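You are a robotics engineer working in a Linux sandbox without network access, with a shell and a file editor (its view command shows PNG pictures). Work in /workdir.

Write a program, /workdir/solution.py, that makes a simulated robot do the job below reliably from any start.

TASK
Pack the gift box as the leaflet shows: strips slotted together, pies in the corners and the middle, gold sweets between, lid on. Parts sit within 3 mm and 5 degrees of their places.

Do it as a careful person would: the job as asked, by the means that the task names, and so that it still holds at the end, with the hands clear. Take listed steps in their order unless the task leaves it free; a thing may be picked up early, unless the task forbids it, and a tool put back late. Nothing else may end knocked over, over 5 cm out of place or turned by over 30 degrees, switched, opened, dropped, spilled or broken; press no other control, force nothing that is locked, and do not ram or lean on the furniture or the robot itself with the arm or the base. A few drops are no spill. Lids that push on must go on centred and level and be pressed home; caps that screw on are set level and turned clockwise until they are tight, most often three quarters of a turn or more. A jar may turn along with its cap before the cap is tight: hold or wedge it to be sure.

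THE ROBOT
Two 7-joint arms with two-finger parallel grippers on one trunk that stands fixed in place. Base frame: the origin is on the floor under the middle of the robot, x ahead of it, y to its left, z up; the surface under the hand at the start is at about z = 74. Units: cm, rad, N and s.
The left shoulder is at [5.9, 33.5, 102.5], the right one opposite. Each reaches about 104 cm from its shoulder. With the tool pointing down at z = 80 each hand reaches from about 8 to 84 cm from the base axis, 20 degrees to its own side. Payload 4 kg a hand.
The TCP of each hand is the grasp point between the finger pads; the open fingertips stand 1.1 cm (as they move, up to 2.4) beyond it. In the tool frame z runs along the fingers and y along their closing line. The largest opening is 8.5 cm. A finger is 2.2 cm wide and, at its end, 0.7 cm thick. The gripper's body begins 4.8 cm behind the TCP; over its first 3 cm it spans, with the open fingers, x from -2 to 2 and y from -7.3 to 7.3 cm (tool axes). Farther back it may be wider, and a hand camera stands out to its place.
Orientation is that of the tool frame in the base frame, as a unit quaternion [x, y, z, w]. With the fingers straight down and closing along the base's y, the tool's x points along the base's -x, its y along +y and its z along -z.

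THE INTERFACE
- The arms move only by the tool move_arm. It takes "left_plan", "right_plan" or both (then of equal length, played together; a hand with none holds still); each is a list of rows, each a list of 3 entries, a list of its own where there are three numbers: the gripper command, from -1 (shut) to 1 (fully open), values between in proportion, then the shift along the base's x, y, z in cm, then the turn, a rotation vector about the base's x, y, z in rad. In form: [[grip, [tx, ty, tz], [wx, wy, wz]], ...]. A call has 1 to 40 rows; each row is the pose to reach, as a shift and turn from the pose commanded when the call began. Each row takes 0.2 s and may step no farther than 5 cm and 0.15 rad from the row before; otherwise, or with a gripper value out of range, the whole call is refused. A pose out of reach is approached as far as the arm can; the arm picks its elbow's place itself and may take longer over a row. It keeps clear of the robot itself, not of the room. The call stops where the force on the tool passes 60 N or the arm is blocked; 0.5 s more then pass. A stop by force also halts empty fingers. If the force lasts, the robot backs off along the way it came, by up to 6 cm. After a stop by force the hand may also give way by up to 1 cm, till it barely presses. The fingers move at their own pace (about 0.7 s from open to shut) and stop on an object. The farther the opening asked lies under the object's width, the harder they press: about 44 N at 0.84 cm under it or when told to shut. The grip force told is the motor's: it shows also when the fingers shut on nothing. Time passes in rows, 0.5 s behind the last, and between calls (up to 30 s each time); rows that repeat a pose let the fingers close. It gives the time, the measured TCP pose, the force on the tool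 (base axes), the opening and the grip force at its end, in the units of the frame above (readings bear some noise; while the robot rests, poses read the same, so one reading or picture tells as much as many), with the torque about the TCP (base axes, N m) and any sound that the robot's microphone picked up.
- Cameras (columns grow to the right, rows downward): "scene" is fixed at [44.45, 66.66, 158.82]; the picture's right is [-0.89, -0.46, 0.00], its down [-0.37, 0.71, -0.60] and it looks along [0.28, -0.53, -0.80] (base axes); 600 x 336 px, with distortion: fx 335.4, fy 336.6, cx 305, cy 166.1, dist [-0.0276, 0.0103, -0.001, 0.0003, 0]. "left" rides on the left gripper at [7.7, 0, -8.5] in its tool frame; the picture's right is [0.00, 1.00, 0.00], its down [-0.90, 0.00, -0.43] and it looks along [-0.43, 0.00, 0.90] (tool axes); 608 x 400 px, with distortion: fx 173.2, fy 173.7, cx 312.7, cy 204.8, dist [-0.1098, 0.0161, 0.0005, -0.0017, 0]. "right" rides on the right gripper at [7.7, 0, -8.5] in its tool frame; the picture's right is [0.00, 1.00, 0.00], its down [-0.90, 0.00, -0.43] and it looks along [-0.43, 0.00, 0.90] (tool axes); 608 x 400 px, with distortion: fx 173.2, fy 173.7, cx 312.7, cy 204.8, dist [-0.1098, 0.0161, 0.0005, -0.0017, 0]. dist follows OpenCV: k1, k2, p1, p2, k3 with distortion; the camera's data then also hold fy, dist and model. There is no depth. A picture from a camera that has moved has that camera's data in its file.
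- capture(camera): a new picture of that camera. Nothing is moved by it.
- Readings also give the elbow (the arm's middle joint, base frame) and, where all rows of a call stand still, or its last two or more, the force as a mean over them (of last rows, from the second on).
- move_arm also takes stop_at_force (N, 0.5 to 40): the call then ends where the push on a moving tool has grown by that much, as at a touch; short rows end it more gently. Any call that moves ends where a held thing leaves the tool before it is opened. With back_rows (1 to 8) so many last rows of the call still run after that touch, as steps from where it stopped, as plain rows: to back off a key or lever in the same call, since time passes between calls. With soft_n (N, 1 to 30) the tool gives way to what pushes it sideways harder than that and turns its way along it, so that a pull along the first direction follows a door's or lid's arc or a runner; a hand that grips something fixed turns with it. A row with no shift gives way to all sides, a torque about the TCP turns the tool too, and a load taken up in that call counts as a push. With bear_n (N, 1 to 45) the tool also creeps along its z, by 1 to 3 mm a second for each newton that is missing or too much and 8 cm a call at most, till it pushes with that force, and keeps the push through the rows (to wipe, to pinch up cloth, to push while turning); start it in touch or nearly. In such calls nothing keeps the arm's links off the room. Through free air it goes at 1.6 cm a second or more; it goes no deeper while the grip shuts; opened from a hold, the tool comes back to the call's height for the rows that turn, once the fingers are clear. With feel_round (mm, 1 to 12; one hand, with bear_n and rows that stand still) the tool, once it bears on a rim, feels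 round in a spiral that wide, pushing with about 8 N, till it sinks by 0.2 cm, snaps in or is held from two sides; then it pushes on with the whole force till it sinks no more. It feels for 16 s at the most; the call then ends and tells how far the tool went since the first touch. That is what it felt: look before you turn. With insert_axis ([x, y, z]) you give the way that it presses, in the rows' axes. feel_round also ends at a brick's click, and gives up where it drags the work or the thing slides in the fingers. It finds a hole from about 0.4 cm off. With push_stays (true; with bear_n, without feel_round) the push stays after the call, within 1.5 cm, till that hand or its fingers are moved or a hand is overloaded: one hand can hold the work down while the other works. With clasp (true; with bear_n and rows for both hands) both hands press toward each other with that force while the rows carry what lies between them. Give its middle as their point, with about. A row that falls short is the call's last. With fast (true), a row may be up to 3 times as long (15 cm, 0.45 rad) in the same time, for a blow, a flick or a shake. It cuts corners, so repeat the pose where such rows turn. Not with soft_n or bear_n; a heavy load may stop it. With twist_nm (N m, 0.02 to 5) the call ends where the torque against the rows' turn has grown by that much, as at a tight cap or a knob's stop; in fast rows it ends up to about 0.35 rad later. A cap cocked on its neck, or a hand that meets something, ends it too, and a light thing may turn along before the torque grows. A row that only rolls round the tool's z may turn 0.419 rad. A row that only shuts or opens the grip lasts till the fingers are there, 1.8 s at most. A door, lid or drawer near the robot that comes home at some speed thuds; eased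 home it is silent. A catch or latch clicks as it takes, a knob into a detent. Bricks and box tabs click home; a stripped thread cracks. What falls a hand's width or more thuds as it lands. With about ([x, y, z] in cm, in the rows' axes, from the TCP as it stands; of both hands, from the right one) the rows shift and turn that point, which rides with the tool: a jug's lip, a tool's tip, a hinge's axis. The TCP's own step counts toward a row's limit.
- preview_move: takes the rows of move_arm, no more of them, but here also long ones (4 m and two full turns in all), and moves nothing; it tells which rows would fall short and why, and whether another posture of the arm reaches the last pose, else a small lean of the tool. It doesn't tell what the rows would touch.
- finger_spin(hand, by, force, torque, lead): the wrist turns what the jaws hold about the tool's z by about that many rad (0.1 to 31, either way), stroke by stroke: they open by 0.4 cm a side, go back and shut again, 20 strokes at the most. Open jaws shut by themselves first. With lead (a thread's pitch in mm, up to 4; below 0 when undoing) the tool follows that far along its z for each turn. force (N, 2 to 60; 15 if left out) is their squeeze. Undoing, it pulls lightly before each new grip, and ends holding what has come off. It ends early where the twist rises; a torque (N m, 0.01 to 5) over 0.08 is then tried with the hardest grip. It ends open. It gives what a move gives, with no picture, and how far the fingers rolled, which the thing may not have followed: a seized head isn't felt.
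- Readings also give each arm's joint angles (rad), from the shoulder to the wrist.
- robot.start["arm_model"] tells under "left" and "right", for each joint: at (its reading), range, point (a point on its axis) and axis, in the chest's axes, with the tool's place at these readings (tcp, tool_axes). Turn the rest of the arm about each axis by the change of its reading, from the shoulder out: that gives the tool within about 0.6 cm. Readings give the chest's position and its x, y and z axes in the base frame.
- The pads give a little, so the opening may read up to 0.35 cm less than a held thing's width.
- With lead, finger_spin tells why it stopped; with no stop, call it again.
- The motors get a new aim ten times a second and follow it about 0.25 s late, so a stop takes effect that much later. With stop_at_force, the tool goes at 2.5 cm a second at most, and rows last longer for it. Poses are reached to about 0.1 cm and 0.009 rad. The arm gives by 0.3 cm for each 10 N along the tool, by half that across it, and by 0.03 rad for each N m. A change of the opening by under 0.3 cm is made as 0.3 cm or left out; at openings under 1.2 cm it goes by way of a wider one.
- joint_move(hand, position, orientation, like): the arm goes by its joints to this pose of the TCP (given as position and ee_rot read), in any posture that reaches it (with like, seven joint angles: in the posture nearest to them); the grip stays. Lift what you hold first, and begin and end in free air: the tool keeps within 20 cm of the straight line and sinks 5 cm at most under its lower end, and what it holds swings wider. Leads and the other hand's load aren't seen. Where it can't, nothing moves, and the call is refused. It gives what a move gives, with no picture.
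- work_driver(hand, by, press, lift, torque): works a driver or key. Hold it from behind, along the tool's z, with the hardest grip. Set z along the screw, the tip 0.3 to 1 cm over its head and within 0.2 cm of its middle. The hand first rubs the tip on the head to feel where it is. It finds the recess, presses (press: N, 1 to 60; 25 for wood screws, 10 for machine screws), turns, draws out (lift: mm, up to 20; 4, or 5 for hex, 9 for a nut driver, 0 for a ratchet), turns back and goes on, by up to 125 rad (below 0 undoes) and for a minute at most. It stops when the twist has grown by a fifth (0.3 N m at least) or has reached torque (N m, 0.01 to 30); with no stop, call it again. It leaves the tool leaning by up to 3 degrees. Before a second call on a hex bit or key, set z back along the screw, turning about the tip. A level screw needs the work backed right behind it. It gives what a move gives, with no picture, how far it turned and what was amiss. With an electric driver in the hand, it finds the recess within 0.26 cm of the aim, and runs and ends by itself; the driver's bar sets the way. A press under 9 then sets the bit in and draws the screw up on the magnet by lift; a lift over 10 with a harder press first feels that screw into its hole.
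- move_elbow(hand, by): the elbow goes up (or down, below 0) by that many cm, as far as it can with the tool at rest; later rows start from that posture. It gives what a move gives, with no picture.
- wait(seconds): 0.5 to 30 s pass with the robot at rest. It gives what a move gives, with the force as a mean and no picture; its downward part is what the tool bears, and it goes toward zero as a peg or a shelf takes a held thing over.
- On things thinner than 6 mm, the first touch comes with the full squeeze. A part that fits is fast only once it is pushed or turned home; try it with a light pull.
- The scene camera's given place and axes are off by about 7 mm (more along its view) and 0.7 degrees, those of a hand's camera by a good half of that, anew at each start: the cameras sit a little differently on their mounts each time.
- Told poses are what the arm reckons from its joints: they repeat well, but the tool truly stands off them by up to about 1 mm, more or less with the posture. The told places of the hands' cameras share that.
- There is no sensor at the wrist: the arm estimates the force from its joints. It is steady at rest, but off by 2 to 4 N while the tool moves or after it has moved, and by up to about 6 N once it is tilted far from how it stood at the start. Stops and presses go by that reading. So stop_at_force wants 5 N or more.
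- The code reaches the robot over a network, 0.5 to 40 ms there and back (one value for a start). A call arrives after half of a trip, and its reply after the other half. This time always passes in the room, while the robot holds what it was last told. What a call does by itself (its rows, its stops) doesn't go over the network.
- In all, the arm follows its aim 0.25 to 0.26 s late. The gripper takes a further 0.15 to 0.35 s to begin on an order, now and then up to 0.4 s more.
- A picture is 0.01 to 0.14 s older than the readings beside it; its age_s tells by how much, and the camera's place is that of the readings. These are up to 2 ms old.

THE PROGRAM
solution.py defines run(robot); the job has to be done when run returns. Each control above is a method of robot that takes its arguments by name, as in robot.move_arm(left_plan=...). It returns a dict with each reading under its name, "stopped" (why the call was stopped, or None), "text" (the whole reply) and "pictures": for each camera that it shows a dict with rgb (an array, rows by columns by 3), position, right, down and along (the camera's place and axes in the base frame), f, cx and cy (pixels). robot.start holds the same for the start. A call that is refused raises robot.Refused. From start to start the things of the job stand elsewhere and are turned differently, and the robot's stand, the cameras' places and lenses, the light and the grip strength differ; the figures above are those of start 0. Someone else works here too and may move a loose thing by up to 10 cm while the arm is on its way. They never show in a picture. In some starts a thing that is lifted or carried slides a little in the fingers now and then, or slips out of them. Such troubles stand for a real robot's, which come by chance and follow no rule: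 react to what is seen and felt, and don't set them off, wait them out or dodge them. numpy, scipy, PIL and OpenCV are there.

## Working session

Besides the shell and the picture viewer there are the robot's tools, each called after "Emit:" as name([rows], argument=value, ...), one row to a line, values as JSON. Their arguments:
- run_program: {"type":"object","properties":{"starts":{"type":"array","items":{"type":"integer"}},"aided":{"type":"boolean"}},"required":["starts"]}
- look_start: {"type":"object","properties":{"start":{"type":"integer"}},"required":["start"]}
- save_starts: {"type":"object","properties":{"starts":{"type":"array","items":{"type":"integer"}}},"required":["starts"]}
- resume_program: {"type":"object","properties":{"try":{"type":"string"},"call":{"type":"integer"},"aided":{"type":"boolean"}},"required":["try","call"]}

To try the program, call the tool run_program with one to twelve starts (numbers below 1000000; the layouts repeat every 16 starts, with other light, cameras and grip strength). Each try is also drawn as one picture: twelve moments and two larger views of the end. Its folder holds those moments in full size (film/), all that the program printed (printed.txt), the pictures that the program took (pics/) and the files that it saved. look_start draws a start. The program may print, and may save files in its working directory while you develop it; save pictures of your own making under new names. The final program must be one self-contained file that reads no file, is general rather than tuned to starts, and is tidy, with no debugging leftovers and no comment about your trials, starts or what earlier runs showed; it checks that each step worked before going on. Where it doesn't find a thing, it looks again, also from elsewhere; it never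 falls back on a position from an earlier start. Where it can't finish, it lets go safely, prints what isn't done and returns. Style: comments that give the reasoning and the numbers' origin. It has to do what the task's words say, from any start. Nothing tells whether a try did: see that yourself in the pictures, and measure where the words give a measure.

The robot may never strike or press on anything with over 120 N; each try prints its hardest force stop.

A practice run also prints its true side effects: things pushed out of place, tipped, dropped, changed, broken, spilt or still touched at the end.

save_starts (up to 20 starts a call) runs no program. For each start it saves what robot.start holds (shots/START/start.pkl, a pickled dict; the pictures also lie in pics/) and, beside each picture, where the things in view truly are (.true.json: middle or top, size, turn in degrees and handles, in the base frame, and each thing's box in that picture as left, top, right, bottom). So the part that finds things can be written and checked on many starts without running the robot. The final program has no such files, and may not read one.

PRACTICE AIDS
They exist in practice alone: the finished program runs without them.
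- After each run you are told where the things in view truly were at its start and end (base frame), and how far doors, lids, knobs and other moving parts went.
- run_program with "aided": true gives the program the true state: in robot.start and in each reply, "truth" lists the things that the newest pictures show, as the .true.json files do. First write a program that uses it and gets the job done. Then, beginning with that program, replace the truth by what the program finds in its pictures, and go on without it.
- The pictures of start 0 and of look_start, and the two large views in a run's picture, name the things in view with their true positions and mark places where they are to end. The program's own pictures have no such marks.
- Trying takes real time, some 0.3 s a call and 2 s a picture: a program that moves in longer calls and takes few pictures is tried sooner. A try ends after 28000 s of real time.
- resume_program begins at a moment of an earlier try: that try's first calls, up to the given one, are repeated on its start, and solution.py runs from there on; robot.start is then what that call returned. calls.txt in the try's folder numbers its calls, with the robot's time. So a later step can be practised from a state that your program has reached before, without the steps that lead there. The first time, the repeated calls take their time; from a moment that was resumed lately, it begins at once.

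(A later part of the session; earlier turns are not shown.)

```bash
cd /workdir && wc -l src/p*.py && cat src/p0_head.py src/p1_geom.py src/p2_fit.py
```

```text
   29 src/p0_head.py
  126 src/p1_geom.py
  151 src/p2_fit.py
  167 src/p3_find.py
  163 src/p4_hand.py
  270 src/p5_job.py
  310 src/p6_parts.py
 1216 total
"""Pack the gift box: two pairs of slotted strips, five pies, four sweets, the lid.

The left hand does strips and lid, the right hand pies and sweets; whichever hand is
idle lends its camera as a second eye. Things are found by shape and colour and then
measured by fitting their known outlines to the pictures. Units: cm, rad, N.
"""
import itertools

import cv2
import numpy as np
from scipy.spatial.transform import Rotation

DEG = np.pi / 180
X, Y, Z = np.eye(3)

# ---- The parts, measured from pictures and by touch --------------------------------
BOX_HALF, BOX_WALL = 9.0, 0.7       # 18 cm square outside
BOX_RIM, BOX_FLOOR = 4.2, 0.5       # heights over the table
GROOVE = 2.817                      # grooves from the middle; cells lie twice as far apart
STRIP = np.array([17.1, 0.3, 2.2])  # length, thickness, height
RACK_SEAT = 0.6                     # the strips stand this high in their rack
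SLATE_HALF, SLATE_TOP = 11.5, 0.8   # the board under pies and sweets
LID_TOP, LID_PLATE = 1.05, 0.5      # top face over the table; plate alone, without its plug
RIBBON_HALF = 0.9
KNOB_RADIUS, KNOB_HEIGHT = 1.5, 2.05

# Fingertips over the treat's foot, opening that holds it, opening that frees it. The pie's cup
# is 3.6 cm wide and takes about 4 N at 3.3 cm, well under the 7 N that dent it.
TREAT_GRIP = {"pie": (1.25, 3.42, 3.8), "sweet": (1.0, 2.95, 3.62)}


# ---- Geometry: a pose is a 4 x 4 matrix --------------------------------------------
def pose(position, rotation=np.eye(3)):
    T = np.eye(4)
    T[:3, :3], T[:3, 3] = rotation, position
    return T


def turn(vector):
    return Rotation.from_rotvec(vector).as_matrix()


def flat(x, y, z, yaw=0.0):
    return pose([x, y, z], turn(Z * yaw))


def nudge(T, step):
    """T shifted and turned by a 6-vector that is given in its own axes."""
    return T @ pose(step[:3], turn(step[3:]))


def apply(T, points):
    return np.asarray(points, float) @ T[:3, :3].T + T[:3, 3]


def inverse(T):
    return pose(-T[:3, :3].T @ T[:3, 3], T[:3, :3].T)


def heading(vector):
    return np.arctan2(vector[1], vector[0])


def wrap(angle, period=2 * np.pi):
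    return (angle + period / 2) % period - period / 2


def unit(v):
    return v / np.maximum(np.linalg.norm(v, axis=-1, keepdims=True), 1e-9)


def along(angle):
    return np.array([np.cos(angle), np.sin(angle), 0.0])


def tip_length(opening):
    """How far the fingertips stand beyond the TCP: they swing on links 5.7 cm long.
    Gives 1.08 open, 2.26 at 4 cm and 2.41 shut, as touching the table does."""
    return np.sqrt(5.715 ** 2 - (opening / 2 - 0.54) ** 2) - 3.27


def block(low, high, T=np.eye(4)):
    """A cuboid as (pose of its middle, half sizes)."""
    low, high = np.array(low, float), np.array(high, float)
    return T @ pose((low + high) / 2), np.abs(high - low) / 2


def hand_blocks(tool, opening, own):
    """Cuboids that cover a gripper, to tell what it hides from a camera."""
    y, tip = opening / 2, tip_length(opening)
    blocks = [block([-3.8, -4.4, -15], [3.8, 4.4, -6.4], tool)]
    for side in (1, -1):
        swing = np.arctan2(-side * (y - 0.54), tip + 3.27)
        link = tool @ pose([0, side * 1.27, -7.8], turn(X * swing))
        blocks += [block([-1.25, side * (y - 0.02), tip - 3.9], [1.25, side * (y + 0.9), tip], tool),
                   block([-1.5, side * (y + 0.1), tip - 5.3], [1.5, side * (y + 1.6), tip - 1], tool),
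                   block([-1.4, side * (y + 0.5), -9], [1.4, side * (y + 3.4), tip - 4], tool),
                   block([-1.2, side * 2.0, -9.5], [1.2, side * 7.5, tip - 6.5], tool),
                   block([-2.0, -0.7, 0], [2.0, 0.7, 6.4], link)]
    if not own:  # wrist and camera
        blocks += [block([-6, -6, -38], [6, 6, -13], tool), block([3, -3, -14], [11, 3, -7.5], tool)]
    return blocks


def hidden(eye, points, blocks):
    """Which points lie behind one of the cuboids, seen from eye."""
    out = np.zeros(len(points), bool)
    for T, half in blocks:
        start = (eye - T[:3, 3]) @ T[:3, :3]
        way = (points - eye) @ T[:3, :3]
        way[np.abs(way) < 1e-9] = 1e-9
        a, b = (-half - start) / way, (half - start) / way
        enter, leave = np.minimum(a, b).max(1), np.maximum(a, b).min(1)
        out |= (enter < leave) & (enter < 1) & (leave > 0)
    return out


class Picture:
    """One picture with its camera. mount is the camera's error of place and axes; it is
    shared with the hand, so that calibration improves older pictures too."""

    def __init__(self, data, mount, blocks):
        self.rgb = np.asarray(data["rgb"], np.float32)
        u, _, vt = np.linalg.svd(np.array([data["right"], data["down"], data["along"]], float).T)
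        self.told = pose(data["position"], u @ vt)
        self.focal = np.array([data["f"], data.get("fy", data["f"])], float)
        self.centre = np.array([data["cx"], data["cy"]], float)
        self.dist = np.array(data.get("dist", np.zeros(5)), float)
        self.mount, self.blocks = mount, blocks

    @property
    def eye(self):
        return self.told[:3, 3] + self.told[:3, :3] @ self.mount[:3]

    def project(self, points, mount=None):
        T = nudge(self.told, self.mount if mount is None else mount)
        q = (points - T[:3, 3]) @ T[:3, :3]
        x, y = (q[..., :2] / np.maximum(q[..., 2:], 0.05)).T
        k1, k2, p1, p2, k3 = self.dist
        r2 = x * x + y * y
        gain = 1 + r2 * (k1 + r2 * (k2 + r2 * k3))
        bent = [x * gain + 2 * p1 * x * y + p2 * (r2 + 2 * x * x),
                y * gain + p1 * (r2 + 2 * y * y) + 2 * p2 * x * y]
        return np.stack(bent).T * self.focal + self.centre

    def sees(self, points, others=()):
        uv = self.project(points)
        ahead = unit(points - self.eye) @ self.told[:3, 2] > 0.3
        seen = ahead & (uv > 4).all(1) & (uv < np.array(self.rgb.shape[1::-1]) - 5).all(1)
        seen[seen] = ~hidden(self.eye, points[seen], self.blocks + list(others))
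        return seen

    def sample(self, uv):
        uv = np.clip(uv, -9, 9999).astype(np.float32)
        return cv2.remap(self.rgb, uv[..., 0], uv[..., 1], cv2.INTER_CUBIC, borderMode=cv2.BORDER_REPLICATE)


# ---- Measuring: fit a known outline to the edges in the pictures -------------------
# Mixes of red, green and blue in which each material is brighter than all around it.
# A last 1 evens out the shading first, which is strong on foil.
BRIGHT, RED, GREY = [0.2, 0.6, 0.2, 0], [0.4, -1, 0.25, 0], [-0.8, 0, 0.6, 0]
CRUST, GOLD = [0.3, 0.5, -0.8, 0], [0.3, 0.5, -0.8, 1]
UPRIGHT, SLIDING = (1, 1, 0, 0, 0, 1), (1, 1, 0, 0, 0, 0)  # freedoms of things on a known level


def edge(start, end, outward, colour, step=0.4):
    """Rows of (point, tangent, outward direction, colour mix) along a straight edge."""
    start, end = np.array(start, float), np.array(end, float)
    n = max(3, int(np.linalg.norm(end - start) / step))
    points = start + (np.arange(n)[:, None] + 0.5) / n * (end - start)
    return np.hstack([points, np.tile(np.r_[unit(end - start), outward, colour], (n, 1))])


def four_times(edges):
    """The edges of one side of a square thing, repeated on all four."""
    return [np.hstack([e[:, :9] @ np.kron(np.eye(3), turn(Z * k * np.pi / 2).T), e[:, 9:]])
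            for k in range(4) for e in edges]


def box_outline(eye):
    """Outer and inner edges of the rim, origin in its middle; the grooves are left out."""
    inner = BOX_HALF - BOX_WALL
    spans = [(-8, -GROOVE - 0.7), (-GROOVE + 0.7, GROOVE - 0.7), (GROOVE + 0.7, 8)]
    return four_times([edge([BOX_HALF, -8.5, 0], [BOX_HALF, 8.5, 0], X, BRIGHT),
                       np.vstack([edge([inner, a, 0], [inner, b, 0], -X, BRIGHT) for a, b in spans])])


def lid_outline(eye):
    """Edges of the top face and of the ribbon, origin in the middle of that face."""
    edges = []
    for s in (1, -1):
        edges += [edge([BOX_HALF, s * 1.6, 0], [BOX_HALF, s * 8.6, 0], X, BRIGHT),
                  edge([2.4, s * RIBBON_HALF, 0], [8.6, s * RIBBON_HALF, 0], s * Y, RED)]
    return four_times(edges)


def slate_outline(eye):
    return four_times([edge([SLATE_HALF, -9.5, 0], [SLATE_HALF, 9.5, 0], X, GREY)])


def strip_outline(eye):
    """Silhouette of a strip, origin in its middle: edges with just one face towards the eye."""
    half, edges = STRIP / 2, []
    for i, j, k in ((0, 1, 2), (1, 2, 0), (2, 0, 1)):
        for a, b in itertools.product((1, -1), repeat=2):
            if (a * eye[j] > half[j]) != (b * eye[k] > half[k]):
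                out, run = a * np.eye(3)[j] + b * np.eye(3)[k], np.eye(3)[i] * half[i] * (0.95, 0.4, 0.6)[i]
                edges.append(edge(out * half - run, out * half + run, out, RED, (0.4, 0.02, 0.2)[i]))
    return edges


def round_outline(profile, colour):
    """Silhouette of a turned body with that profile of (radius, height), origin under it."""
    angles = np.linspace(0, 2 * np.pi, 120, endpoint=False)
    skin = np.array([[r * np.cos(a), r * np.sin(a), h] for r, h in profile for a in angles])

    def outline(eye):
        ray = unit(skin.mean(0) - eye)
        u = unit(np.cross(ray, X if abs(ray[0]) < 0.9 else Y))
        out = np.array([np.cos(a) * u + np.sin(a) * np.cross(ray, u) for a in angles[::2]])
        seen = (skin - eye) / ((skin - eye) @ ray)[:, None]
        points = skin[(seen @ out.T).argmax(0)]
        return np.split(np.hstack([points, np.cross(out, ray), out, np.tile(colour, (len(out), 1))]), 4)
    return outline


# The pie is known by its crust alone, a disc of 3.8 cm under a low dome; the sweet is a dome.
TREAT_OUTLINE = {
    "pie": round_outline([(1.9, 1.85), (1.9, 1.92), (1.2, 2.4), (0.01, 2.7)], CRUST),
    "sweet": round_outline([(1.4, 0)] + [(1.66 * np.cos(a), 1 + 1.6 * np.sin(a)) for a in np.linspace(0, 1.5, 9)], GOLD)}


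def find_edges(picture, rows, T, reach):
    """For each outline point, the best colour step within reach (cm) across the edge.
    Returns its pixel, the edge's normal in the picture, and whether there is a step at all."""
    points = apply(T, rows[:, :3])
    uv = picture.project(points)
    tangent = unit(picture.project(apply(T, rows[:, :3] + 0.01 * rows[:, 3:6])) - uv)
    normal = tangent[:, ::-1] * [1, -1]
    outward = picture.project(apply(T, rows[:, :3] + 0.01 * rows[:, 6:9])) - uv
    normal *= np.sign((normal * outward).sum(1) + 1e-12)[:, None]
    span = np.maximum(reach * picture.focal[0] / np.linalg.norm(points - picture.eye, axis=1), 1.5)
    offsets = np.arange(-np.ceil(span.max()) - 2, np.ceil(span.max()) + 2.1, 0.5)
    across = uv[:, None] + offsets[:, None] * normal[:, None]
    colours = sum(picture.sample(across + s * tangent[:, None]) for s in (-0.7, 0, 0.7)) / 3
    level = colours.max(2) + 80
    profile = (colours * rows[:, None, 9:12]).sum(2) * (level.mean(1, keepdims=True) / level) ** rows[:, 12:]
    step, offsets = profile[:, :-4] - profile[:, 4:], offsets[2:-2]
    before, here, after, offsets = step[:, :-2], step[:, 1:-1], step[:, 2:], offsets[1:-1]
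    peak = (here >= before) & (here > after) & (np.abs(offsets) <= span[:, None])
    best = np.arange(len(rows)), (peak * here * (1 - 0.5 * (offsets / span[:, None]) ** 2)).argmax(1)
    bend = np.minimum(before[best] - 2 * here[best] + after[best], -1e-6)
    offset = offsets[best[1]] + np.clip(0.25 * (before[best] - after[best]) / bend, -0.5, 0.5)
    # Less than 4 grey levels or 5 % of the brightness is grain, not an edge.
    real = peak[best] & (here[best] > np.maximum(4, 0.05 * colours.max(2).max(1)))
    return uv + offset[:, None] * normal, normal, real


class Fit:
    """Pose T of an outline that best matches the pictures, found from a nearby guess.

    freedom: how far the guess may be off in its own axes (cm, and tenths of a radian);
    reach: how far the edges may lie from it; mount: a camera mount to calibrate alongside.
    share tells how much of the visible outline was found, shares the same edge by edge."""

    def __init__(self, outline, guess, pictures, freedom=UPRIGHT, reach=0.8, blocks=(), mount=None):
        # The told mounts are off by some 4 mm and 0.4 degrees.
        # The seventh unknown is how many pixels the blur moves all edges outwards.
        sigma = np.r_[np.multiply(freedom, [1, 1, 1, 0.1, 0.1, 0.1]), 0.2, [0.4] * 3, [0.007] * 3]
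        free = np.flatnonzero(sigma[:7 if mount is None else 13])
        x = np.r_[np.zeros(7), np.zeros(6) if mount is None else mount]
        self.T, self.share, self.count, self.shares = guess, 0.0, 0, np.zeros(1)

        def misses(x):
            T = nudge(guess, x[:6])
            return x[6] + np.concatenate([
                ((p.project(apply(T, local), x[7:] if p.mount is mount else None) - uv) * normal).sum(1)
                for p, local, uv, normal, _, _ in seen])

        for scale in (1, 0.6, 0.35, 0.2, 0.2):
            seen = []
            for p in pictures:
                edges = outline(apply(inverse(self.T), p.eye))
                rows, ids = np.vstack(edges), np.repeat(np.arange(len(edges)), [len(e) for e in edges])
                ok = p.sees(apply(self.T, rows[:, :3]), blocks)
                if ok.sum() > 3:
                    seen.append((p, rows[ok, :3], *find_edges(p, rows[ok], self.T, reach * scale), ids[ok]))
            if not seen:
                return
            real, ids = (np.concatenate([s[k] for s in seen]) for k in (4, 5))
            for _ in range(4):  # Gauss-Newton; points that miss by pixels count for little
                r = misses(x)
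                J = np.array([(misses(x + 1e-5 * np.eye(13)[k]) - r) / 1e-5 for k in free]).T
                width = max(0.5, 1.5 * np.median(np.abs(r[real]))) if real.any() else 1
                w = real / (1 + (r / width) ** 2)
                self.stiffness = J.T @ (w[:, None] * J) + np.diag(sigma[free] ** -2)
                x[free] -= np.linalg.solve(self.stiffness, J.T @ (w * r) + x[free] / sigma[free] ** 2)
            self.T, self.step = nudge(guess, x[:6]), x[:7].copy()
            if mount is not None:
                mount[:] = x[7:]
        self.residual = misses(x)
        good = real & (np.abs(self.residual) < 0.9)
        self.count, self.share = int(good.sum()), good.mean()
        total = np.bincount(ids, minlength=len(edges))
        self.shares = np.where(total > 5, np.bincount(ids, good, len(edges)) / np.maximum(total, 1), np.nan)
        self.seen, self.good = seen, good
```

```bash
cd /workdir && cat src/p3_find.py src/p4_hand.py
```

```text
# ---- Finding: search top-down maps of the pictures ---------------------------------
class Map:
    """A picture redrawn as seen from straight above, true for things at height z."""

    def __init__(self, picture, centre, half, z, cell=0.25, yaw=0.0):
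        self.frame, self.cell, self.half = flat(centre[0], centre[1], z, yaw), cell, half
        axis = np.arange(-half, half + 1e-6, cell)
        local = np.stack(np.meshgrid(axis, axis, [0.0], indexing="ij"), -1).reshape(-1, 3)
        points, shape = apply(self.frame, local), (len(axis), len(axis))
        self.points = points.reshape(*shape, 3)
        self.valid = picture.sees(points).reshape(shape)
        self.rgb = np.maximum(picture.sample(picture.project(points).reshape(*shape, 2)), 0)
        # Logarithms, so that exposure drops out of contrasts and of colours.
        r, g, b = np.log(self.rgb + 6).transpose(2, 0, 1)
        self.bright, self.red, self.yellow = g, r - 2 * g + b, g - b

    def over_usual(self, channel):
        """A channel less its median, which takes out the camera's colour cast."""
        return (channel - np.median(channel[self.valid])) * self.valid if self.valid.any() else channel * 0

    def search(self, feature, pattern, size, yaws, count, apart):
        """Poses at which pattern(u, v), a set of weights, correlates best with the feature."""
        axis = np.arange(-int(size / self.cell), int(size / self.cell) + 1) * self.cell
        x, y = np.meshgrid(axis, axis, indexing="ij")
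        best, best_yaw = np.full(feature.shape, -np.inf), np.zeros(feature.shape)
        for yaw in yaws:
            k = pattern(np.abs(x * np.cos(yaw) + y * np.sin(yaw)), np.abs(y * np.cos(yaw) - x * np.sin(yaw)))
            score = cv2.filter2D(feature.astype(np.float32), -1, (k / k[k > 0].sum()).astype(np.float32),
                                 borderType=cv2.BORDER_CONSTANT)
            best_yaw[score > best] = yaw
            best = np.maximum(best, score)
        found = []
        for _ in range(count):
            at = np.unravel_index(best.argmax(), best.shape)
            if best[at] < 0.15:
                break
            found.append(flat(*self.points[at], best_yaw[at]))
            best[np.linalg.norm(self.points - self.points[at], axis=2) < apart] = -np.inf
        return found


def balanced(inside, outside):
    return inside / inside.sum() - outside / outside.sum()


def find_box(picture, centre, half, table):
    """Fits of the box, best first. Its rim is a thin bright line round a square."""
    m = Map(picture, centre, half, table + BOX_RIM, 0.3)
    ridge = cv2.morphologyEx(m.bright, cv2.MORPH_TOPHAT, np.ones((7, 7), np.uint8))
    guesses = m.search(np.clip(ridge / 0.2, 0, 1) * m.valid,
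                       lambda u, v: balanced(abs(np.maximum(u, v) - 8.65) < 0.45, abs(np.maximum(u, v) - 10.2) < 0.6),
                       15.5, np.arange(0, 90, 3) * DEG, 5, 3)
    fits = [Fit(box_outline, g, [picture], [1, 1, 1, 0, 0, 1], 0.8) for g in guesses]
    return sorted(fits, key=lambda f: -f.count)


def find_lid(picture, centre, half, z):
    """Fits of the lid, best first. Its ribbon is a red cross between plain quarters."""
    m = Map(picture, centre, half, z, 0.3)
    guesses = m.search(np.clip(m.over_usual(m.red) / 0.4, 0, 1),
                       lambda u, v: balanced((np.minimum(u, v) < 0.9) & (np.maximum(u, v) < 9),
                                             (np.minimum(u, v) > 1.5) & (np.maximum(u, v) < 9)),
                       13, np.arange(0, 90, 4) * DEG, 4, 6)
    fits = [Fit(lid_outline, g, [picture], [1, 1, 1, 0, 0, 1], 1.0) for g in guesses]
    return sorted(fits, key=lambda f: -f.count)


def find_slate(picture, centre, half, z):
    """Fits of the slate board, best first: a square without the table's yellow."""
    m = Map(picture, centre, half, z, 0.4)
    guesses = m.search(np.clip(-m.over_usual(m.yellow) / 0.2, 0, 1) * (m.over_usual(m.bright) < 0),
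                       lambda u, v: balanced(abs(np.maximum(u, v) - 10.3) < 1, abs(np.maximum(u, v) - 12.8) < 1),
                       20, np.arange(0, 90, 3) * DEG, 2, 6)
    fits = [Fit(slate_outline, g, [picture], [1, 1, 0.3, 0, 0, 1], 1.0) for g in guesses]
    return sorted(fits, key=lambda f: -f.count)


def find_strips(picture, centre, half, z):
    """Fits of the upright strips whose middles are at height z: long thin red bars."""
    m = Map(picture, centre, half, z + 0.6, 0.25)
    guesses = m.search(np.clip(m.over_usual(m.red) / 0.25, 0, 1),
                       lambda u, v: balanced((u < 8.5) & (v < 0.4),
                                             (u < 8.5) & (abs(v - 1.8) < 0.4) | (abs(u - 10.3) < 1.2) & (v < 0.7)),
                       12, np.arange(0, 180, 2.5) * DEG, 14, 2.5)
    fits = [Fit(strip_outline, nudge(g, -0.6 * np.eye(6)[2]), [picture], reach=0.8) for g in guesses]
    found = []
    for fit in sorted(fits, key=lambda f: -f.count):
        offsets = [np.abs(apply(inverse(f.T), fit.T[:3, 3])) for f in found]
        if fit.count > 40 and fit.share > 0.6 and all(u > 15 or v > 1.5 for u, v, _ in offsets):
            found.append(fit)
    return found


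def notch_depth(picture, T):
    """How much darker a strip's top edge is where slots would be: about 0 with the slots down."""
    depths = []
    for side in (1, -1):
        u = np.arange(1.2, 4.4, 0.1)
        points = apply(T, np.c_[side * u, 0 * u, 0 * u + STRIP[2] / 2])
        if picture.sees(points).all():
            red = picture.sample(picture.project(points)[None])[0, :, 0]
            depths.append(1 - red[8:-8].min() / min(red[:8].mean(), red[-8:].mean()))
    return np.mean(depths) if depths else 0.0


def find_treats(picture, centre, half, z, table_yellow):
    """(kind, fit) of the pies and sweets that stand at height z: yellow discs. In logarithms,
    crust is some 0.4 yellower than the table and foil more than 0.8."""
    m = Map(picture, centre, half, z + 1.6, 0.2)
    guesses = m.search(np.clip((m.yellow - table_yellow - 0.1) / 0.15, 0, 1) * m.valid,
                       lambda u, v: balanced(np.hypot(u, v) < 1.6, abs(np.hypot(u, v) - 2.9) < 0.4),
                       3.4, [0], 14, 3)
    found = []
    for guess in guesses:
        inside = (np.linalg.norm(m.points - guess[:3, 3], axis=2) < 1.4) & m.valid
        if inside.sum() > 60:
            excess = np.percentile(m.yellow[inside], 60) - table_yellow
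            kind = "sweet" if excess > 0.72 else "pie"
            fit = Fit(TREAT_OUTLINE[kind], flat(*guess[:2, 3], z), [picture], SLIDING, 0.7)
            fit.excess = excess
            if excess > 0.15 and fit.count > 24 and fit.share > 0.6:
                found.append((kind, fit))
    return found


class Ground:
    """The room round the job on a 0.5 cm grid: top is the table, tall is leaflet or wall."""

    def __init__(self, pictures, table, pale_things):
        maps = [Map(p, (65, 0), 65, table, 0.5) for p in pictures]
        self.points = maps[0].points[..., :2]
        known = np.any([self.covered(T, BOX_HALF + 2) for T in pale_things], 0)
        bare, white, self.yellow = [], [], []
        for m in maps:
            # The table is what most of the room in front of the robot shows.
            front = m.valid & ~known & (np.abs(self.points - [55, 10]) < [22, 35]).all(2)
            bright, red, yellow = (cv2.blur(c, (3, 3)) - np.median(c[front]) for c in (m.bright, m.red, m.yellow))
            self.yellow.append(np.median(m.yellow[front]))
            pale = self.tidy(m.valid & ~known & (yellow < -0.07) & (bright > 0), cv2.MORPH_OPEN, 2)
            white.append(self.tidy(pale | ~m.valid, cv2.MORPH_CLOSE, 29))  # closed over the leaflet's print
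            plain = m.valid & (np.abs(red) < 0.1) & (np.abs(yellow) < 0.11) & (bright > -0.6)
            bare.append(self.tidy(plain, cv2.MORPH_OPEN, 9) & ~white[-1])
        # Glare and parallax move with the camera, so one view of bare table is proof enough.
        bare = np.any(bare, 0)
        self.tall = self.largest(self.tidy((np.sum(white, 0) > 1) & ~bare & ~known
                                           & (self.points[..., 0] > 45), cv2.MORPH_OPEN, 5))
        hull = cv2.convexHull(cv2.findNonZero(self.largest(bare | known).astype(np.uint8)))
        self.top = (cv2.fillConvexPoly(np.zeros(bare.shape, np.uint8), hull, 1) > 0) & ~self.tall

    @staticmethod
    def tidy(mask, how, size):
        return cv2.morphologyEx(mask.astype(np.uint8), how, np.ones((size, size), np.uint8)) > 0

    @staticmethod
    def largest(mask):
        labels = cv2.connectedComponents(mask.astype(np.uint8))[1]
        return mask & (labels == np.bincount(labels[mask], minlength=1).argmax())

    def covered(self, T, half):
        """The cells under a rectangle with that pose and those half sizes."""
        return (np.abs((self.points - T[:2, 3]) @ T[:2, :2]) < half).all(2)

    def headroom(self, point):
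        """Distance from a point to the foot of the nearest tall thing."""
        return np.linalg.norm(self.points[self.tall] - point[:2], axis=1).min(initial=99)


# ---- Moving ------------------------------------------------------------------------
DOWN = np.diag([-1.0, 1.0, -1.0])  # fingers down, closing along y, camera towards the robot
WRIST = 30.95                      # from the TCP back to the wrist's centre
REACH = (36.0, 71.0)               # shoulder to wrist with a well bent elbow; straight it is 73.5


class Trouble(Exception):
    """A step went wrong in a way that looking again and retrying may mend."""


def tool_pose(point, yaw, pitch=0.0, roll=0.0):
    """A positive pitch points the fingers away from the camera's side."""
    return pose(point, turn(Z * yaw) @ turn(-Y * pitch) @ turn(X * roll) @ DOWN)


def raised(T, height):
    return pose(T[:3, 3] + Z * height, T[:3, :3])


def at_height(T, z):
    return raised(T, z - T[2, 3])


def blend(A, B, share):
    """The pose that share of the way from A to B."""
    spin = Rotation.from_matrix(B[:3, :3] @ A[:3, :3].T).as_rotvec()
    return pose(A[:3, 3] + share * (B[:3, 3] - A[:3, 3]), turn(share * spin) @ A[:3, :3])


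def gap(A, B):
    """Level distance between two poses."""
    return np.linalg.norm(A[:2, 3] - B[:2, 3])


class Hand:
    def __init__(self, job, name, side):
        self.job, self.name, self.side = job, name, side
        self.shoulder = np.array([5.9, 33.5 * side, 102.5])
        self.mount = np.zeros(6)
        self.asked = 8.5
        self.aim = self.tool  # the commanded pose, from which rows count
        self.holding = False
        # The last joint ends just where the camera points at the shoulder. Its sign at the
        # start tells which way round the free full turn lies.
        self.way = side * np.sign(self.read("joint angles")[6])

    def read(self, what):
        return self.job.reading[f"{self.name}_{what}"]

    @property
    def tool(self):
        return pose(self.read("position"), Rotation.from_quat(self.read("ee_rot")).as_matrix())

    @property
    def opening(self):
        return self.read("grip_width")

    def azimuth(self, point):
        return heading(point[:2] - self.shoulder[:2])

    def stretch(self, T):
        return np.linalg.norm(T[:3, 3] - WRIST * T[:3, 2] - self.shoulder)

    def split(self, T):
        """Yaw, counted within the wrist's free turn; that count from the turn's start; the lean."""
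        axis = np.cross(-Z, T[:3, 2])
        lean = unit(axis) * np.arctan2(np.linalg.norm(axis), -T[2, 2])
        yaw = heading(-(turn(-lean) @ T[:3, 0]))
        azimuth = self.azimuth(T[:3, 3] - WRIST * T[:3, 2])
        twist = (self.way * (yaw - azimuth) + 40 * DEG) % (2 * np.pi) - 40 * DEG
        return azimuth + self.way * twist, twist, turn(-Z * yaw) @ lean

    def twisted(self, point, twist, pitch=0.0):
        """The pose at point whose camera is turned by twist away from the shoulder."""
        return tool_pose(point, self.azimuth(point) + self.way * twist, pitch)

    def awkwardness(self, T, twist=70 * DEG):
        """A cost: over 1 where the pose nears the end of the reach or the turn, or a tall thing."""
        own, stretch = self.split(T)[1], self.stretch(T)
        cost = 0.1 * abs(own - twist) + 5 * max(0, 10 * DEG - own, own - 290 * DEG)
        cost += 0.5 * max(0, stretch - REACH[1], REACH[0] - stretch)
        for part, radius in (([8, 0, -10], 4.5), ([0, 4, -7], 4.5), ([0, -4, -7], 4.5)):
            cost += 0.5 * max(0, radius - self.job.ground.headroom(apply(T, part)))
        return cost

    def drawn_in(self, T, limit=REACH[1] + 1):
        """The pose itself, or moved towards the shoulder until it is in reach."""
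        wrist = T[:3, 3] - WRIST * T[:3, 2] - self.shoulder
        excess = np.linalg.norm(wrist[:2]) - np.sqrt(max(limit ** 2 - wrist[2] ** 2, 0))
        return pose(T[:3, 3] - max(excess, 0) * along(heading(wrist)), T[:3, :3])

    def send(self, steps, **options):
        """Play (shift, turn) steps; returns why the call stopped, or None."""
        grip = float(np.clip(2 * self.asked / 8.5 - 1, -1, 1))
        rows = [[grip, [float(v) for v in shift], [float(v) for v in spin]] for shift, spin in steps]
        self.job.reading = self.job.robot.move_arm(**{self.name + "_plan": rows}, **options)
        stopped, (shift, spin), start = self.job.reading["stopped"], steps[-1], self.aim
        self.aim = pose(start[:3, 3] + shift, turn(spin) @ start[:3, :3])
        if stopped and "line" in stopped and shift.any():
            self.aim = blend(start, self.aim, (self.tool[:3, 3] - start[:3, 3]) @ shift / (shift @ shift))
        elif stopped:
            self.aim = self.tool
        return stopped

    def grip(self, opening):
        self.asked = opening
        self.send([(np.zeros(3), np.zeros(3))])

    def move(self, goal, pace=4.0):
        """Straight to a pose through free air, pace in cm a row, easing in and out."""
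        part = 0
        while part < 1:
            start = self.aim
            (yaw0, _, lean0), (yaw1, _, lean1) = self.split(start), self.split(goal)
            shift, angle = goal[:3, 3] - start[:3, 3], abs(yaw1 - yaw0) + np.linalg.norm(lean1 - lean0)
            rows = max(np.linalg.norm(shift) / pace, angle / 0.135, 1e-3)
            part = min(1, 20 / rows)  # 20 rows stay under half a turn, where rotation vectors wrap
            speeds = np.r_[0.6, np.ones(int(np.ceil(rows * part)) - 1), 0.4] if rows > 0.3 else np.ones(1)
            steps = []
            for s in np.cumsum(speeds) / speeds.sum() * part:
                R = turn(Z * (yaw0 + s * (yaw1 - yaw0))) @ turn(lean0 + s * (lean1 - lean0)) @ DOWN
                steps.append((s * shift, Rotation.from_matrix(R @ start[:3, :3].T).as_rotvec()))
            stopped = self.send(steps)
            if stopped:
                raise Trouble(f"the {self.name} arm was stopped: {stopped}")
            # Friction in the joints leaves half a millimetre at random; only what lasts is made up for.
            shift, angle = self.miss(self.aim)
            self.aim = blend(self.aim, self.tool, 0.25 if shift < 0.25 and angle < 0.02 else 1)
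            if shift > 1.5 or angle > 0.08:
                raise Trouble(f"the {self.name} arm fell short")

    def miss(self, goal):
        tool = self.tool
        return (np.linalg.norm(goal[:3, 3] - tool[:3, 3]),
                Rotation.from_matrix(goal[:3, :3] @ tool[:3, :3].T).magnitude())

    def settle(self, goal, pace=4.0):
        """Move to within a millimetre or so."""
        for _ in range(3):
            self.move(goal, pace)
            shift, angle = self.miss(goal)
            if shift < 0.13 and angle < 0.012:
                break

    def travel(self, goal, height, pace=4.0):
        """Up to that height, across, and down to the goal."""
        if self.tool[2, 3] < height - 0.5:
            self.move(self.drawn_in(at_height(self.aim, height), 73), min(pace, 2.5))
        if goal[2, 3] < height - 0.5:
            self.move(self.drawn_in(at_height(goal, height)), pace)
        self.move(goal, pace)

    def feel(self, shift, force=6.0, step=0.25):
        """A slow straight move that ends at a touch; tells whether there was one."""
        n = int(np.clip(np.ceil(np.linalg.norm(shift) / step), 1, 40))
        return bool(self.send([(shift * (k + 1) / n, np.zeros(3)) for k in range(n)], stop_at_force=force))

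    def lower(self, z, force=6.0, step=0.25):
        """Feel straight down to that height; returns how far above it the hand was stopped."""
        touched = self.feel(Z * (z - self.aim[2, 3]), force, step)
        return max(self.tool[2, 3] - z, 0) if touched else 0.0
```

```bash
cd /workdir && cat src/p5_job.py
```

```text
# ---- The job -----------------------------------------------------------------------
CARRY = 9.5  # TCP over the table at which anything held passes 1.5 cm over the box


def squared(T, yaw, period=np.pi / 2):
    """The same place, named by the one of its equal turns that is nearest to yaw."""
    own = heading(T[:3, 0])
    return T @ flat(0, 0, 0, yaw + wrap(own - yaw, period) - own)


def trusted(fits, count=110):
    """The best fit if most of its outline was there; chance fits reach about half."""
    good = [f for f in fits if f.count >= count and f.share > 0.72]
    return good[0] if good else None


class Cell:
    """One of the nine compartments, at (i, j) from the middle one."""

    def __init__(self, i, j):
        self.middle = np.array([i, j, 0]) * 2 * GROOVE + Z * (BOX_FLOOR - BOX_RIM)
        self.kind = "sweet" if (i + j) % 2 else "pie"
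        self.corner = bool(i and j)
        # The fingers close across the line to the box's middle, which keeps them off the walls;
        # in the middle cell along a diagonal, where there is most room.
        self.yaw = np.arctan2(j, i) if i or j else np.pi / 4
        self.filled = False


class Job:
    def __init__(self, robot):
        self.robot, self.reading = robot, robot.start
        self.left, self.right = self.hands = Hand(self, "left", 1), Hand(self, "right", -1)
        self.table = 74.0  # as told; the touch on the box's floor refines it
        self.box = self.lid = self.slate = self.ground = None
        self.strips, self.treats = [], []  # poses of those still to be packed
        self.seated = []                   # strips in the box, in its frame
        self.cells = [Cell(i, j) for i, j in ((1, 1), (1, -1), (-1, 1), (-1, -1), (0, 0),
                                              (1, 0), (0, 1), (0, -1), (-1, 0))]

    # -- Looking

    def look(self, hand=None):
        """A picture from that hand's camera, or from the scene camera."""
        name = hand.name if hand else "scene"
        data = self.robot.capture(camera=name)["pictures"][name]
        blocks = [b for h in self.hands for b in hand_blocks(h.tool, h.opening * (h.opening > 1), h is hand)]
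        picture = Picture(data, hand.mount if hand else np.zeros(6), blocks)
        picture.camera = name
        return picture

    def other(self, hand):
        return self.right if hand is self.left else self.left

    def park(self, hand):
        """Out of the other hand's way, near its own shoulder's line."""
        goal = hand.twisted(np.array([40, 30 * hand.side, self.table + 24]), 25 * DEG)
        if gap(hand.tool, goal) > 3:
            hand.travel(goal, self.table + 14)

    def look_out(self, hand, x=48, y=20, pitch=22 * DEG):
        """A picture of the whole table from high up."""
        hand.asked = hand.asked if hand.holding else 8.5
        hand.travel(hand.twisted(np.array([x, y * hand.side, self.table + 29]), 5 * DEG, pitch), self.table + 14)
        return self.look(hand)

    def look_at(self, hand, point, height=14, twist=30 * DEG):
        """A picture from over the point; where that is out of reach, the hand leans towards it."""
        hand.asked = hand.asked if hand.holding else 8.5
        for pitch in np.arange(0, 50, 5) * DEG:
            goal = hand.twisted(np.array([*point[:2], self.table + height]), twist, pitch)
            goal = pose(goal[:3, 3] + 4 * -goal[:3, 0] * [1, 1, 0] - np.tan(pitch) * (height - 2) * along(hand.azimuth(point)),
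                        goal[:3, :3])
            if hand.stretch(goal) < REACH[1]:
                break
        hand.travel(hand.drawn_in(goal), self.table + CARRY + 2)
        return self.look(hand)

    def seek(self, what, hand, near, find, picture=None):
        """What find(picture, half) makes of the first view that shows the thing: the picture at
        hand, then from over where it was, then the whole table through each camera."""
        views = [(lambda: picture, 25)] if picture else []
        views += [(lambda: self.look_at(hand, near), 25), (lambda: self.look_at(hand, near, 24, 80 * DEG), 35),
                  (lambda: self.look_out(hand), 55), (self.look, 55)]
        for view, half in views:
            found = find(view(), half)
            if found:
                return found
        raise Trouble(f"{what} is not to be seen")

    def box_blocks(self):
        """Walls and seated strips, to tell what they hide."""
        walls = [block([BOX_HALF - BOX_WALL, -BOX_HALF, -BOX_RIM], [BOX_HALF, BOX_HALF, 0],
                       self.box @ flat(0, 0, 0, k * np.pi / 2)) for k in range(4)]
        return walls + [(self.box @ T, STRIP / 2) for T in self.seated]

    def see_box(self, hand, picture, blocks=()):
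        """Measure the box anew; tells whether it stood where it was thought to."""
        # Until the camera is calibrated, its own error shows as height and lean of the box.
        freedom, reach = (UPRIGHT, 0.7) if hand.mount.any() else ((1, 1, 1, 0.2, 0.2, 1), 1.3)
        fit = Fit(box_outline, self.box, [picture], freedom, reach, blocks)
        if trusted([fit], 70):
            self.box = flat(*fit.T[:2, 3], self.table + BOX_RIM, heading(fit.T[:3, 0]))
            return True
        near = self.box[:3, 3]
        fit = self.seek("the box", hand, near, lambda p, half: trusted(find_box(p, near, half, self.table)), picture)
        self.box = at_height(squared(fit.T, heading(self.box[:3, 0])), self.table + BOX_RIM)
        return False

    def loose_strips(self, picture, near, half):
        found = find_strips(picture, near, half, self.table + RACK_SEAT + STRIP[2] / 2)
        return [f for f in found if gap(f.T, self.lid) > 11 and gap(f.T, self.box) > 9
                and self.ground.headroom(f.T[:3, 3]) > 2]

    def loose_treats(self, picture, near, half):
        """(kind, pose) of pies and sweets outside the box, each at the height of what it stands on."""
        found = []
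        for kind, fit in find_treats(picture, near, half, self.table + SLATE_TOP, self.yellow[picture.camera]):
            if np.abs(apply(inverse(self.slate), fit.T[:3, 3])[:2]).max() > SLATE_HALF + 0.5:
                fit = Fit(TREAT_OUTLINE[kind], at_height(fit.T, self.table), [picture], SLIDING, 1.0)
            outside = np.abs(apply(inverse(self.box), fit.T[:3, 3])[:2]).max() > BOX_HALF
            if outside and self.ground.headroom(fit.T[:3, 3]) > 1:
                found.append((kind, fit.T))
        return found

    def survey(self):
        """Find everything roughly, and map the table."""
        middle = np.array([68.0, 5.0, 0])
        for shift, pitch in ((0, 22), (8, 12), (-5, 35)):
            pictures = [self.look_out(h, 48 + shift, 22, pitch * DEG) for h in self.hands] + [self.look()]

            def best(find, z):
                return trusted(sorted((f for p in pictures[:2] for f in find(p, middle, 50, z)), key=lambda f: -f.count)
                               + find(pictures[2], middle, 50, z))

            fits = (best(find_box, self.table), best(find_lid, self.table + LID_TOP),
                    best(find_slate, self.table + SLATE_TOP))
            if all(fits):
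                break
        else:
            raise Trouble("box, lid and slate are not all to be seen")
        self.box, self.lid, self.slate = (at_height(squared(f.T, 0), self.table + z)
                                          for f, z in zip(fits, (BOX_RIM, LID_TOP, SLATE_TOP)))
        self.ground = Ground(pictures, self.table, [self.box, self.lid])
        self.yellow = dict(zip(("left", "right", "scene"), self.ground.yellow))
        self.treats = self.loose_treats(pictures[1], self.slate[:3, 3], 25)
        self.strips = [f.T for f in self.seek("the strips", self.left, self.lid[:3, 3] - 22 * X,
                                              lambda p, half: self.loose_strips(p, self.lid[:3, 3] - 18 * X, half + 5),
                                              pictures[0])]
        self.rack = self.strips[0] @ pose(apply(inverse(self.strips[0]), np.mean([T[:3, 3] for T in self.strips], 0)))

    # -- Bringing the box within reach

    def taken(self, box=True, lid=True):
        """The cells of the map where nothing can be put."""
        things = [(self.slate, SLATE_HALF), (self.rack, (9, 7.5))] + [(T, 2.5) for _, T in self.treats]
        things += [(self.box, BOX_HALF)] * box + [(self.lid, BOX_HALF)] * lid
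        return np.any([~self.ground.top] + [self.ground.covered(T, half) for T, half in things], 0)

    def box_strain(self, point):
        """By how many cm a box there would miss the zone where both hands can work upright in it.
        The right one goes to cells 8 cm from its middle; a camera stands out 11 cm further."""
        left, right = (np.linalg.norm(point[:2] - h.shoulder[:2]) for h in self.hands)
        return (max(0, right - 62.5) + max(0, left - 66) + max(0, 40 - min(left, right))
                + max(0, 18 - self.ground.headroom(point)))

    def box_shift(self):
        """The shortest free straight pull that brings the box best into that zone."""
        inner = self.ground.points[self.taken(box=False) & ~self.ground.covered(self.box, BOX_HALF + 0.7)]
        local = (inner - self.box[:2, 3]) @ self.box[:2, :2]
        local = local[np.abs(local).max(1) < 42]
        options = [(self.box_strain(self.box[:3, 3]), np.zeros(3))]
        for angle in np.arange(0, 360, 5) * DEG:
            for length in np.arange(1, 30):
                shift = length * along(angle)
                room = np.abs(local - shift[:2] @ self.box[:2, :2]).max(1).min(initial=99) - BOX_HALF
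                if room < 0.6:
                    break
                point = self.box[:3, 3] + shift
                # The zone is tried 1 cm further out too, so that the box ends well inside it.
                strain = self.box_strain(point) + 0.3 * self.box_strain(point + X)
                options.append((strain + 0.02 * length + 0.2 * max(0, 2 - room), shift))
        return min(options, key=lambda o: o[0])[1]

    def wall_grips(self, hand):
        """Tool poses that pinch a wall between its grooves, 1.1 cm deep."""
        for k, offset, flip, pitch in itertools.product(range(4), (0, 5.6, -5.6), (1, -1), (0, 15, -15, 30, -30)):
            side = self.box @ flat(0, 0, 0, k * np.pi / 2)
            T = side @ tool_pose([BOX_HALF - BOX_WALL / 2, offset, 1.3], flip * np.pi / 2, pitch * DEG)
            yield hand.awkwardness(raised(T, 4)) + 0.05 * abs(offset) + 0.02 * abs(pitch), T

    def fetch_box(self):
        """Pull the box over the table, by a wall, until both hands can work in it."""
        for _ in range(4):
            shift = self.box_shift() if self.box_strain(self.box[:3, 3]) > 0.5 else np.zeros(3)
            if np.linalg.norm(shift) < 1.5:
                return
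            _, grip, hand = min(((cost + hand.awkwardness(pose(shift) @ T) + 0.01 * hand.stretch(T), T, hand)
                                 for hand in self.hands if not hand.holding for cost, T in self.wall_grips(hand)),
                                key=lambda o: o[0])
            self.park(self.other(hand))
            on_box = inverse(self.box) @ grip
            hand.asked = 3.4
            hand.travel(hand.drawn_in(raised(grip, 5)), self.table + CARRY)
            if not self.see_box(hand, self.look(hand)):
                continue
            hand.move(raised(self.box @ on_box, 2))
            if hand.lower((self.box @ on_box)[2, 3], step=0.4) > 0.3:
                hand.move(raised(hand.aim, 4))
                continue
            hand.grip(0)
            if abs(hand.opening - BOX_WALL) < 0.3:
                hand.feel(shift, force=15, step=0.8)
                self.box = at_height(flat(*(hand.tool @ inverse(on_box))[:3, 3], heading(self.box[:3, 0])), self.box[2, 3])
            hand.grip(2.5)
            hand.move(hand.drawn_in(raised(hand.aim, 6)))
            self.see_box(hand, self.look(hand))

    # -- Calibration

    def touch_floor(self):
        """The height of the table, from touching the box's floor with shut fingers."""
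        hand = self.right
        self.park(self.left)
        for _ in range(3):
            hand.asked = 0
            hand.travel(hand.twisted(self.box[:3, 3] + 7 * Z, 25 * DEG), self.table + CARRY)
            if self.see_box(hand, self.look(hand)):
                floor = self.table + BOX_FLOOR + tip_length(0)
                hand.lower(floor + 1.2, step=0.5)
                touched = hand.lower(floor - 1.5, force=5, step=0.15)
                error = hand.tool[2, 3] - floor
                hand.move(raised(hand.aim, 7))
                if touched and abs(error) < 1.5:
                    self.table += error
                    self.box, self.lid, self.slate = (raised(T, error) for T in (self.box, self.lid, self.slate))
                    return
        raise Trouble("the floor of the box could not be touched")

    def calibrate(self, hand):
        """Find the camera's true place on the hand: only with that do views of the box from
        different sides, heights and leans agree on where it stands."""
        self.park(self.other(hand))
        hand.asked = 8.5
        views = ((20, 15, 0, 3), (65, 11, 15, 0), (110, 17, -15, 3), (155, 12, 0, 0), (200, 14, 15, -2))
        pictures = []
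        for twist, height, pitch, ahead in views + views[-2::-1] + views[1:]:
            goal = hand.twisted(np.array([*self.box[:2, 3], self.table + height]), twist * DEG, pitch * DEG)
            goal = hand.drawn_in(goal @ pose(-ahead * X))
            if hand.awkwardness(goal, twist * DEG) > 1.5:
                continue
            hand.travel(goal, self.table + CARRY)
            picture = self.look(hand)
            fit = Fit(box_outline, self.box, [picture], (1, 1, 1, 0.2, 0.2, 1), 1.5)
            if not trusted([fit]):
                self.see_box(hand, picture)
                pictures = []  # the box was moved
                continue
            pictures.append(picture)
            if len(pictures) >= len(views):
                for reach in (1.5, 0.5):
                    fit = Fit(box_outline, self.box if reach > 1 else fit.T, pictures, reach=reach, mount=hand.mount)
                if fit.share > 0.85:
                    self.box = fit.T
                    return
                hand.mount[:] = 0
                pictures.pop(0)
        raise Trouble(f"the views of the {hand.name} camera do not agree")
```

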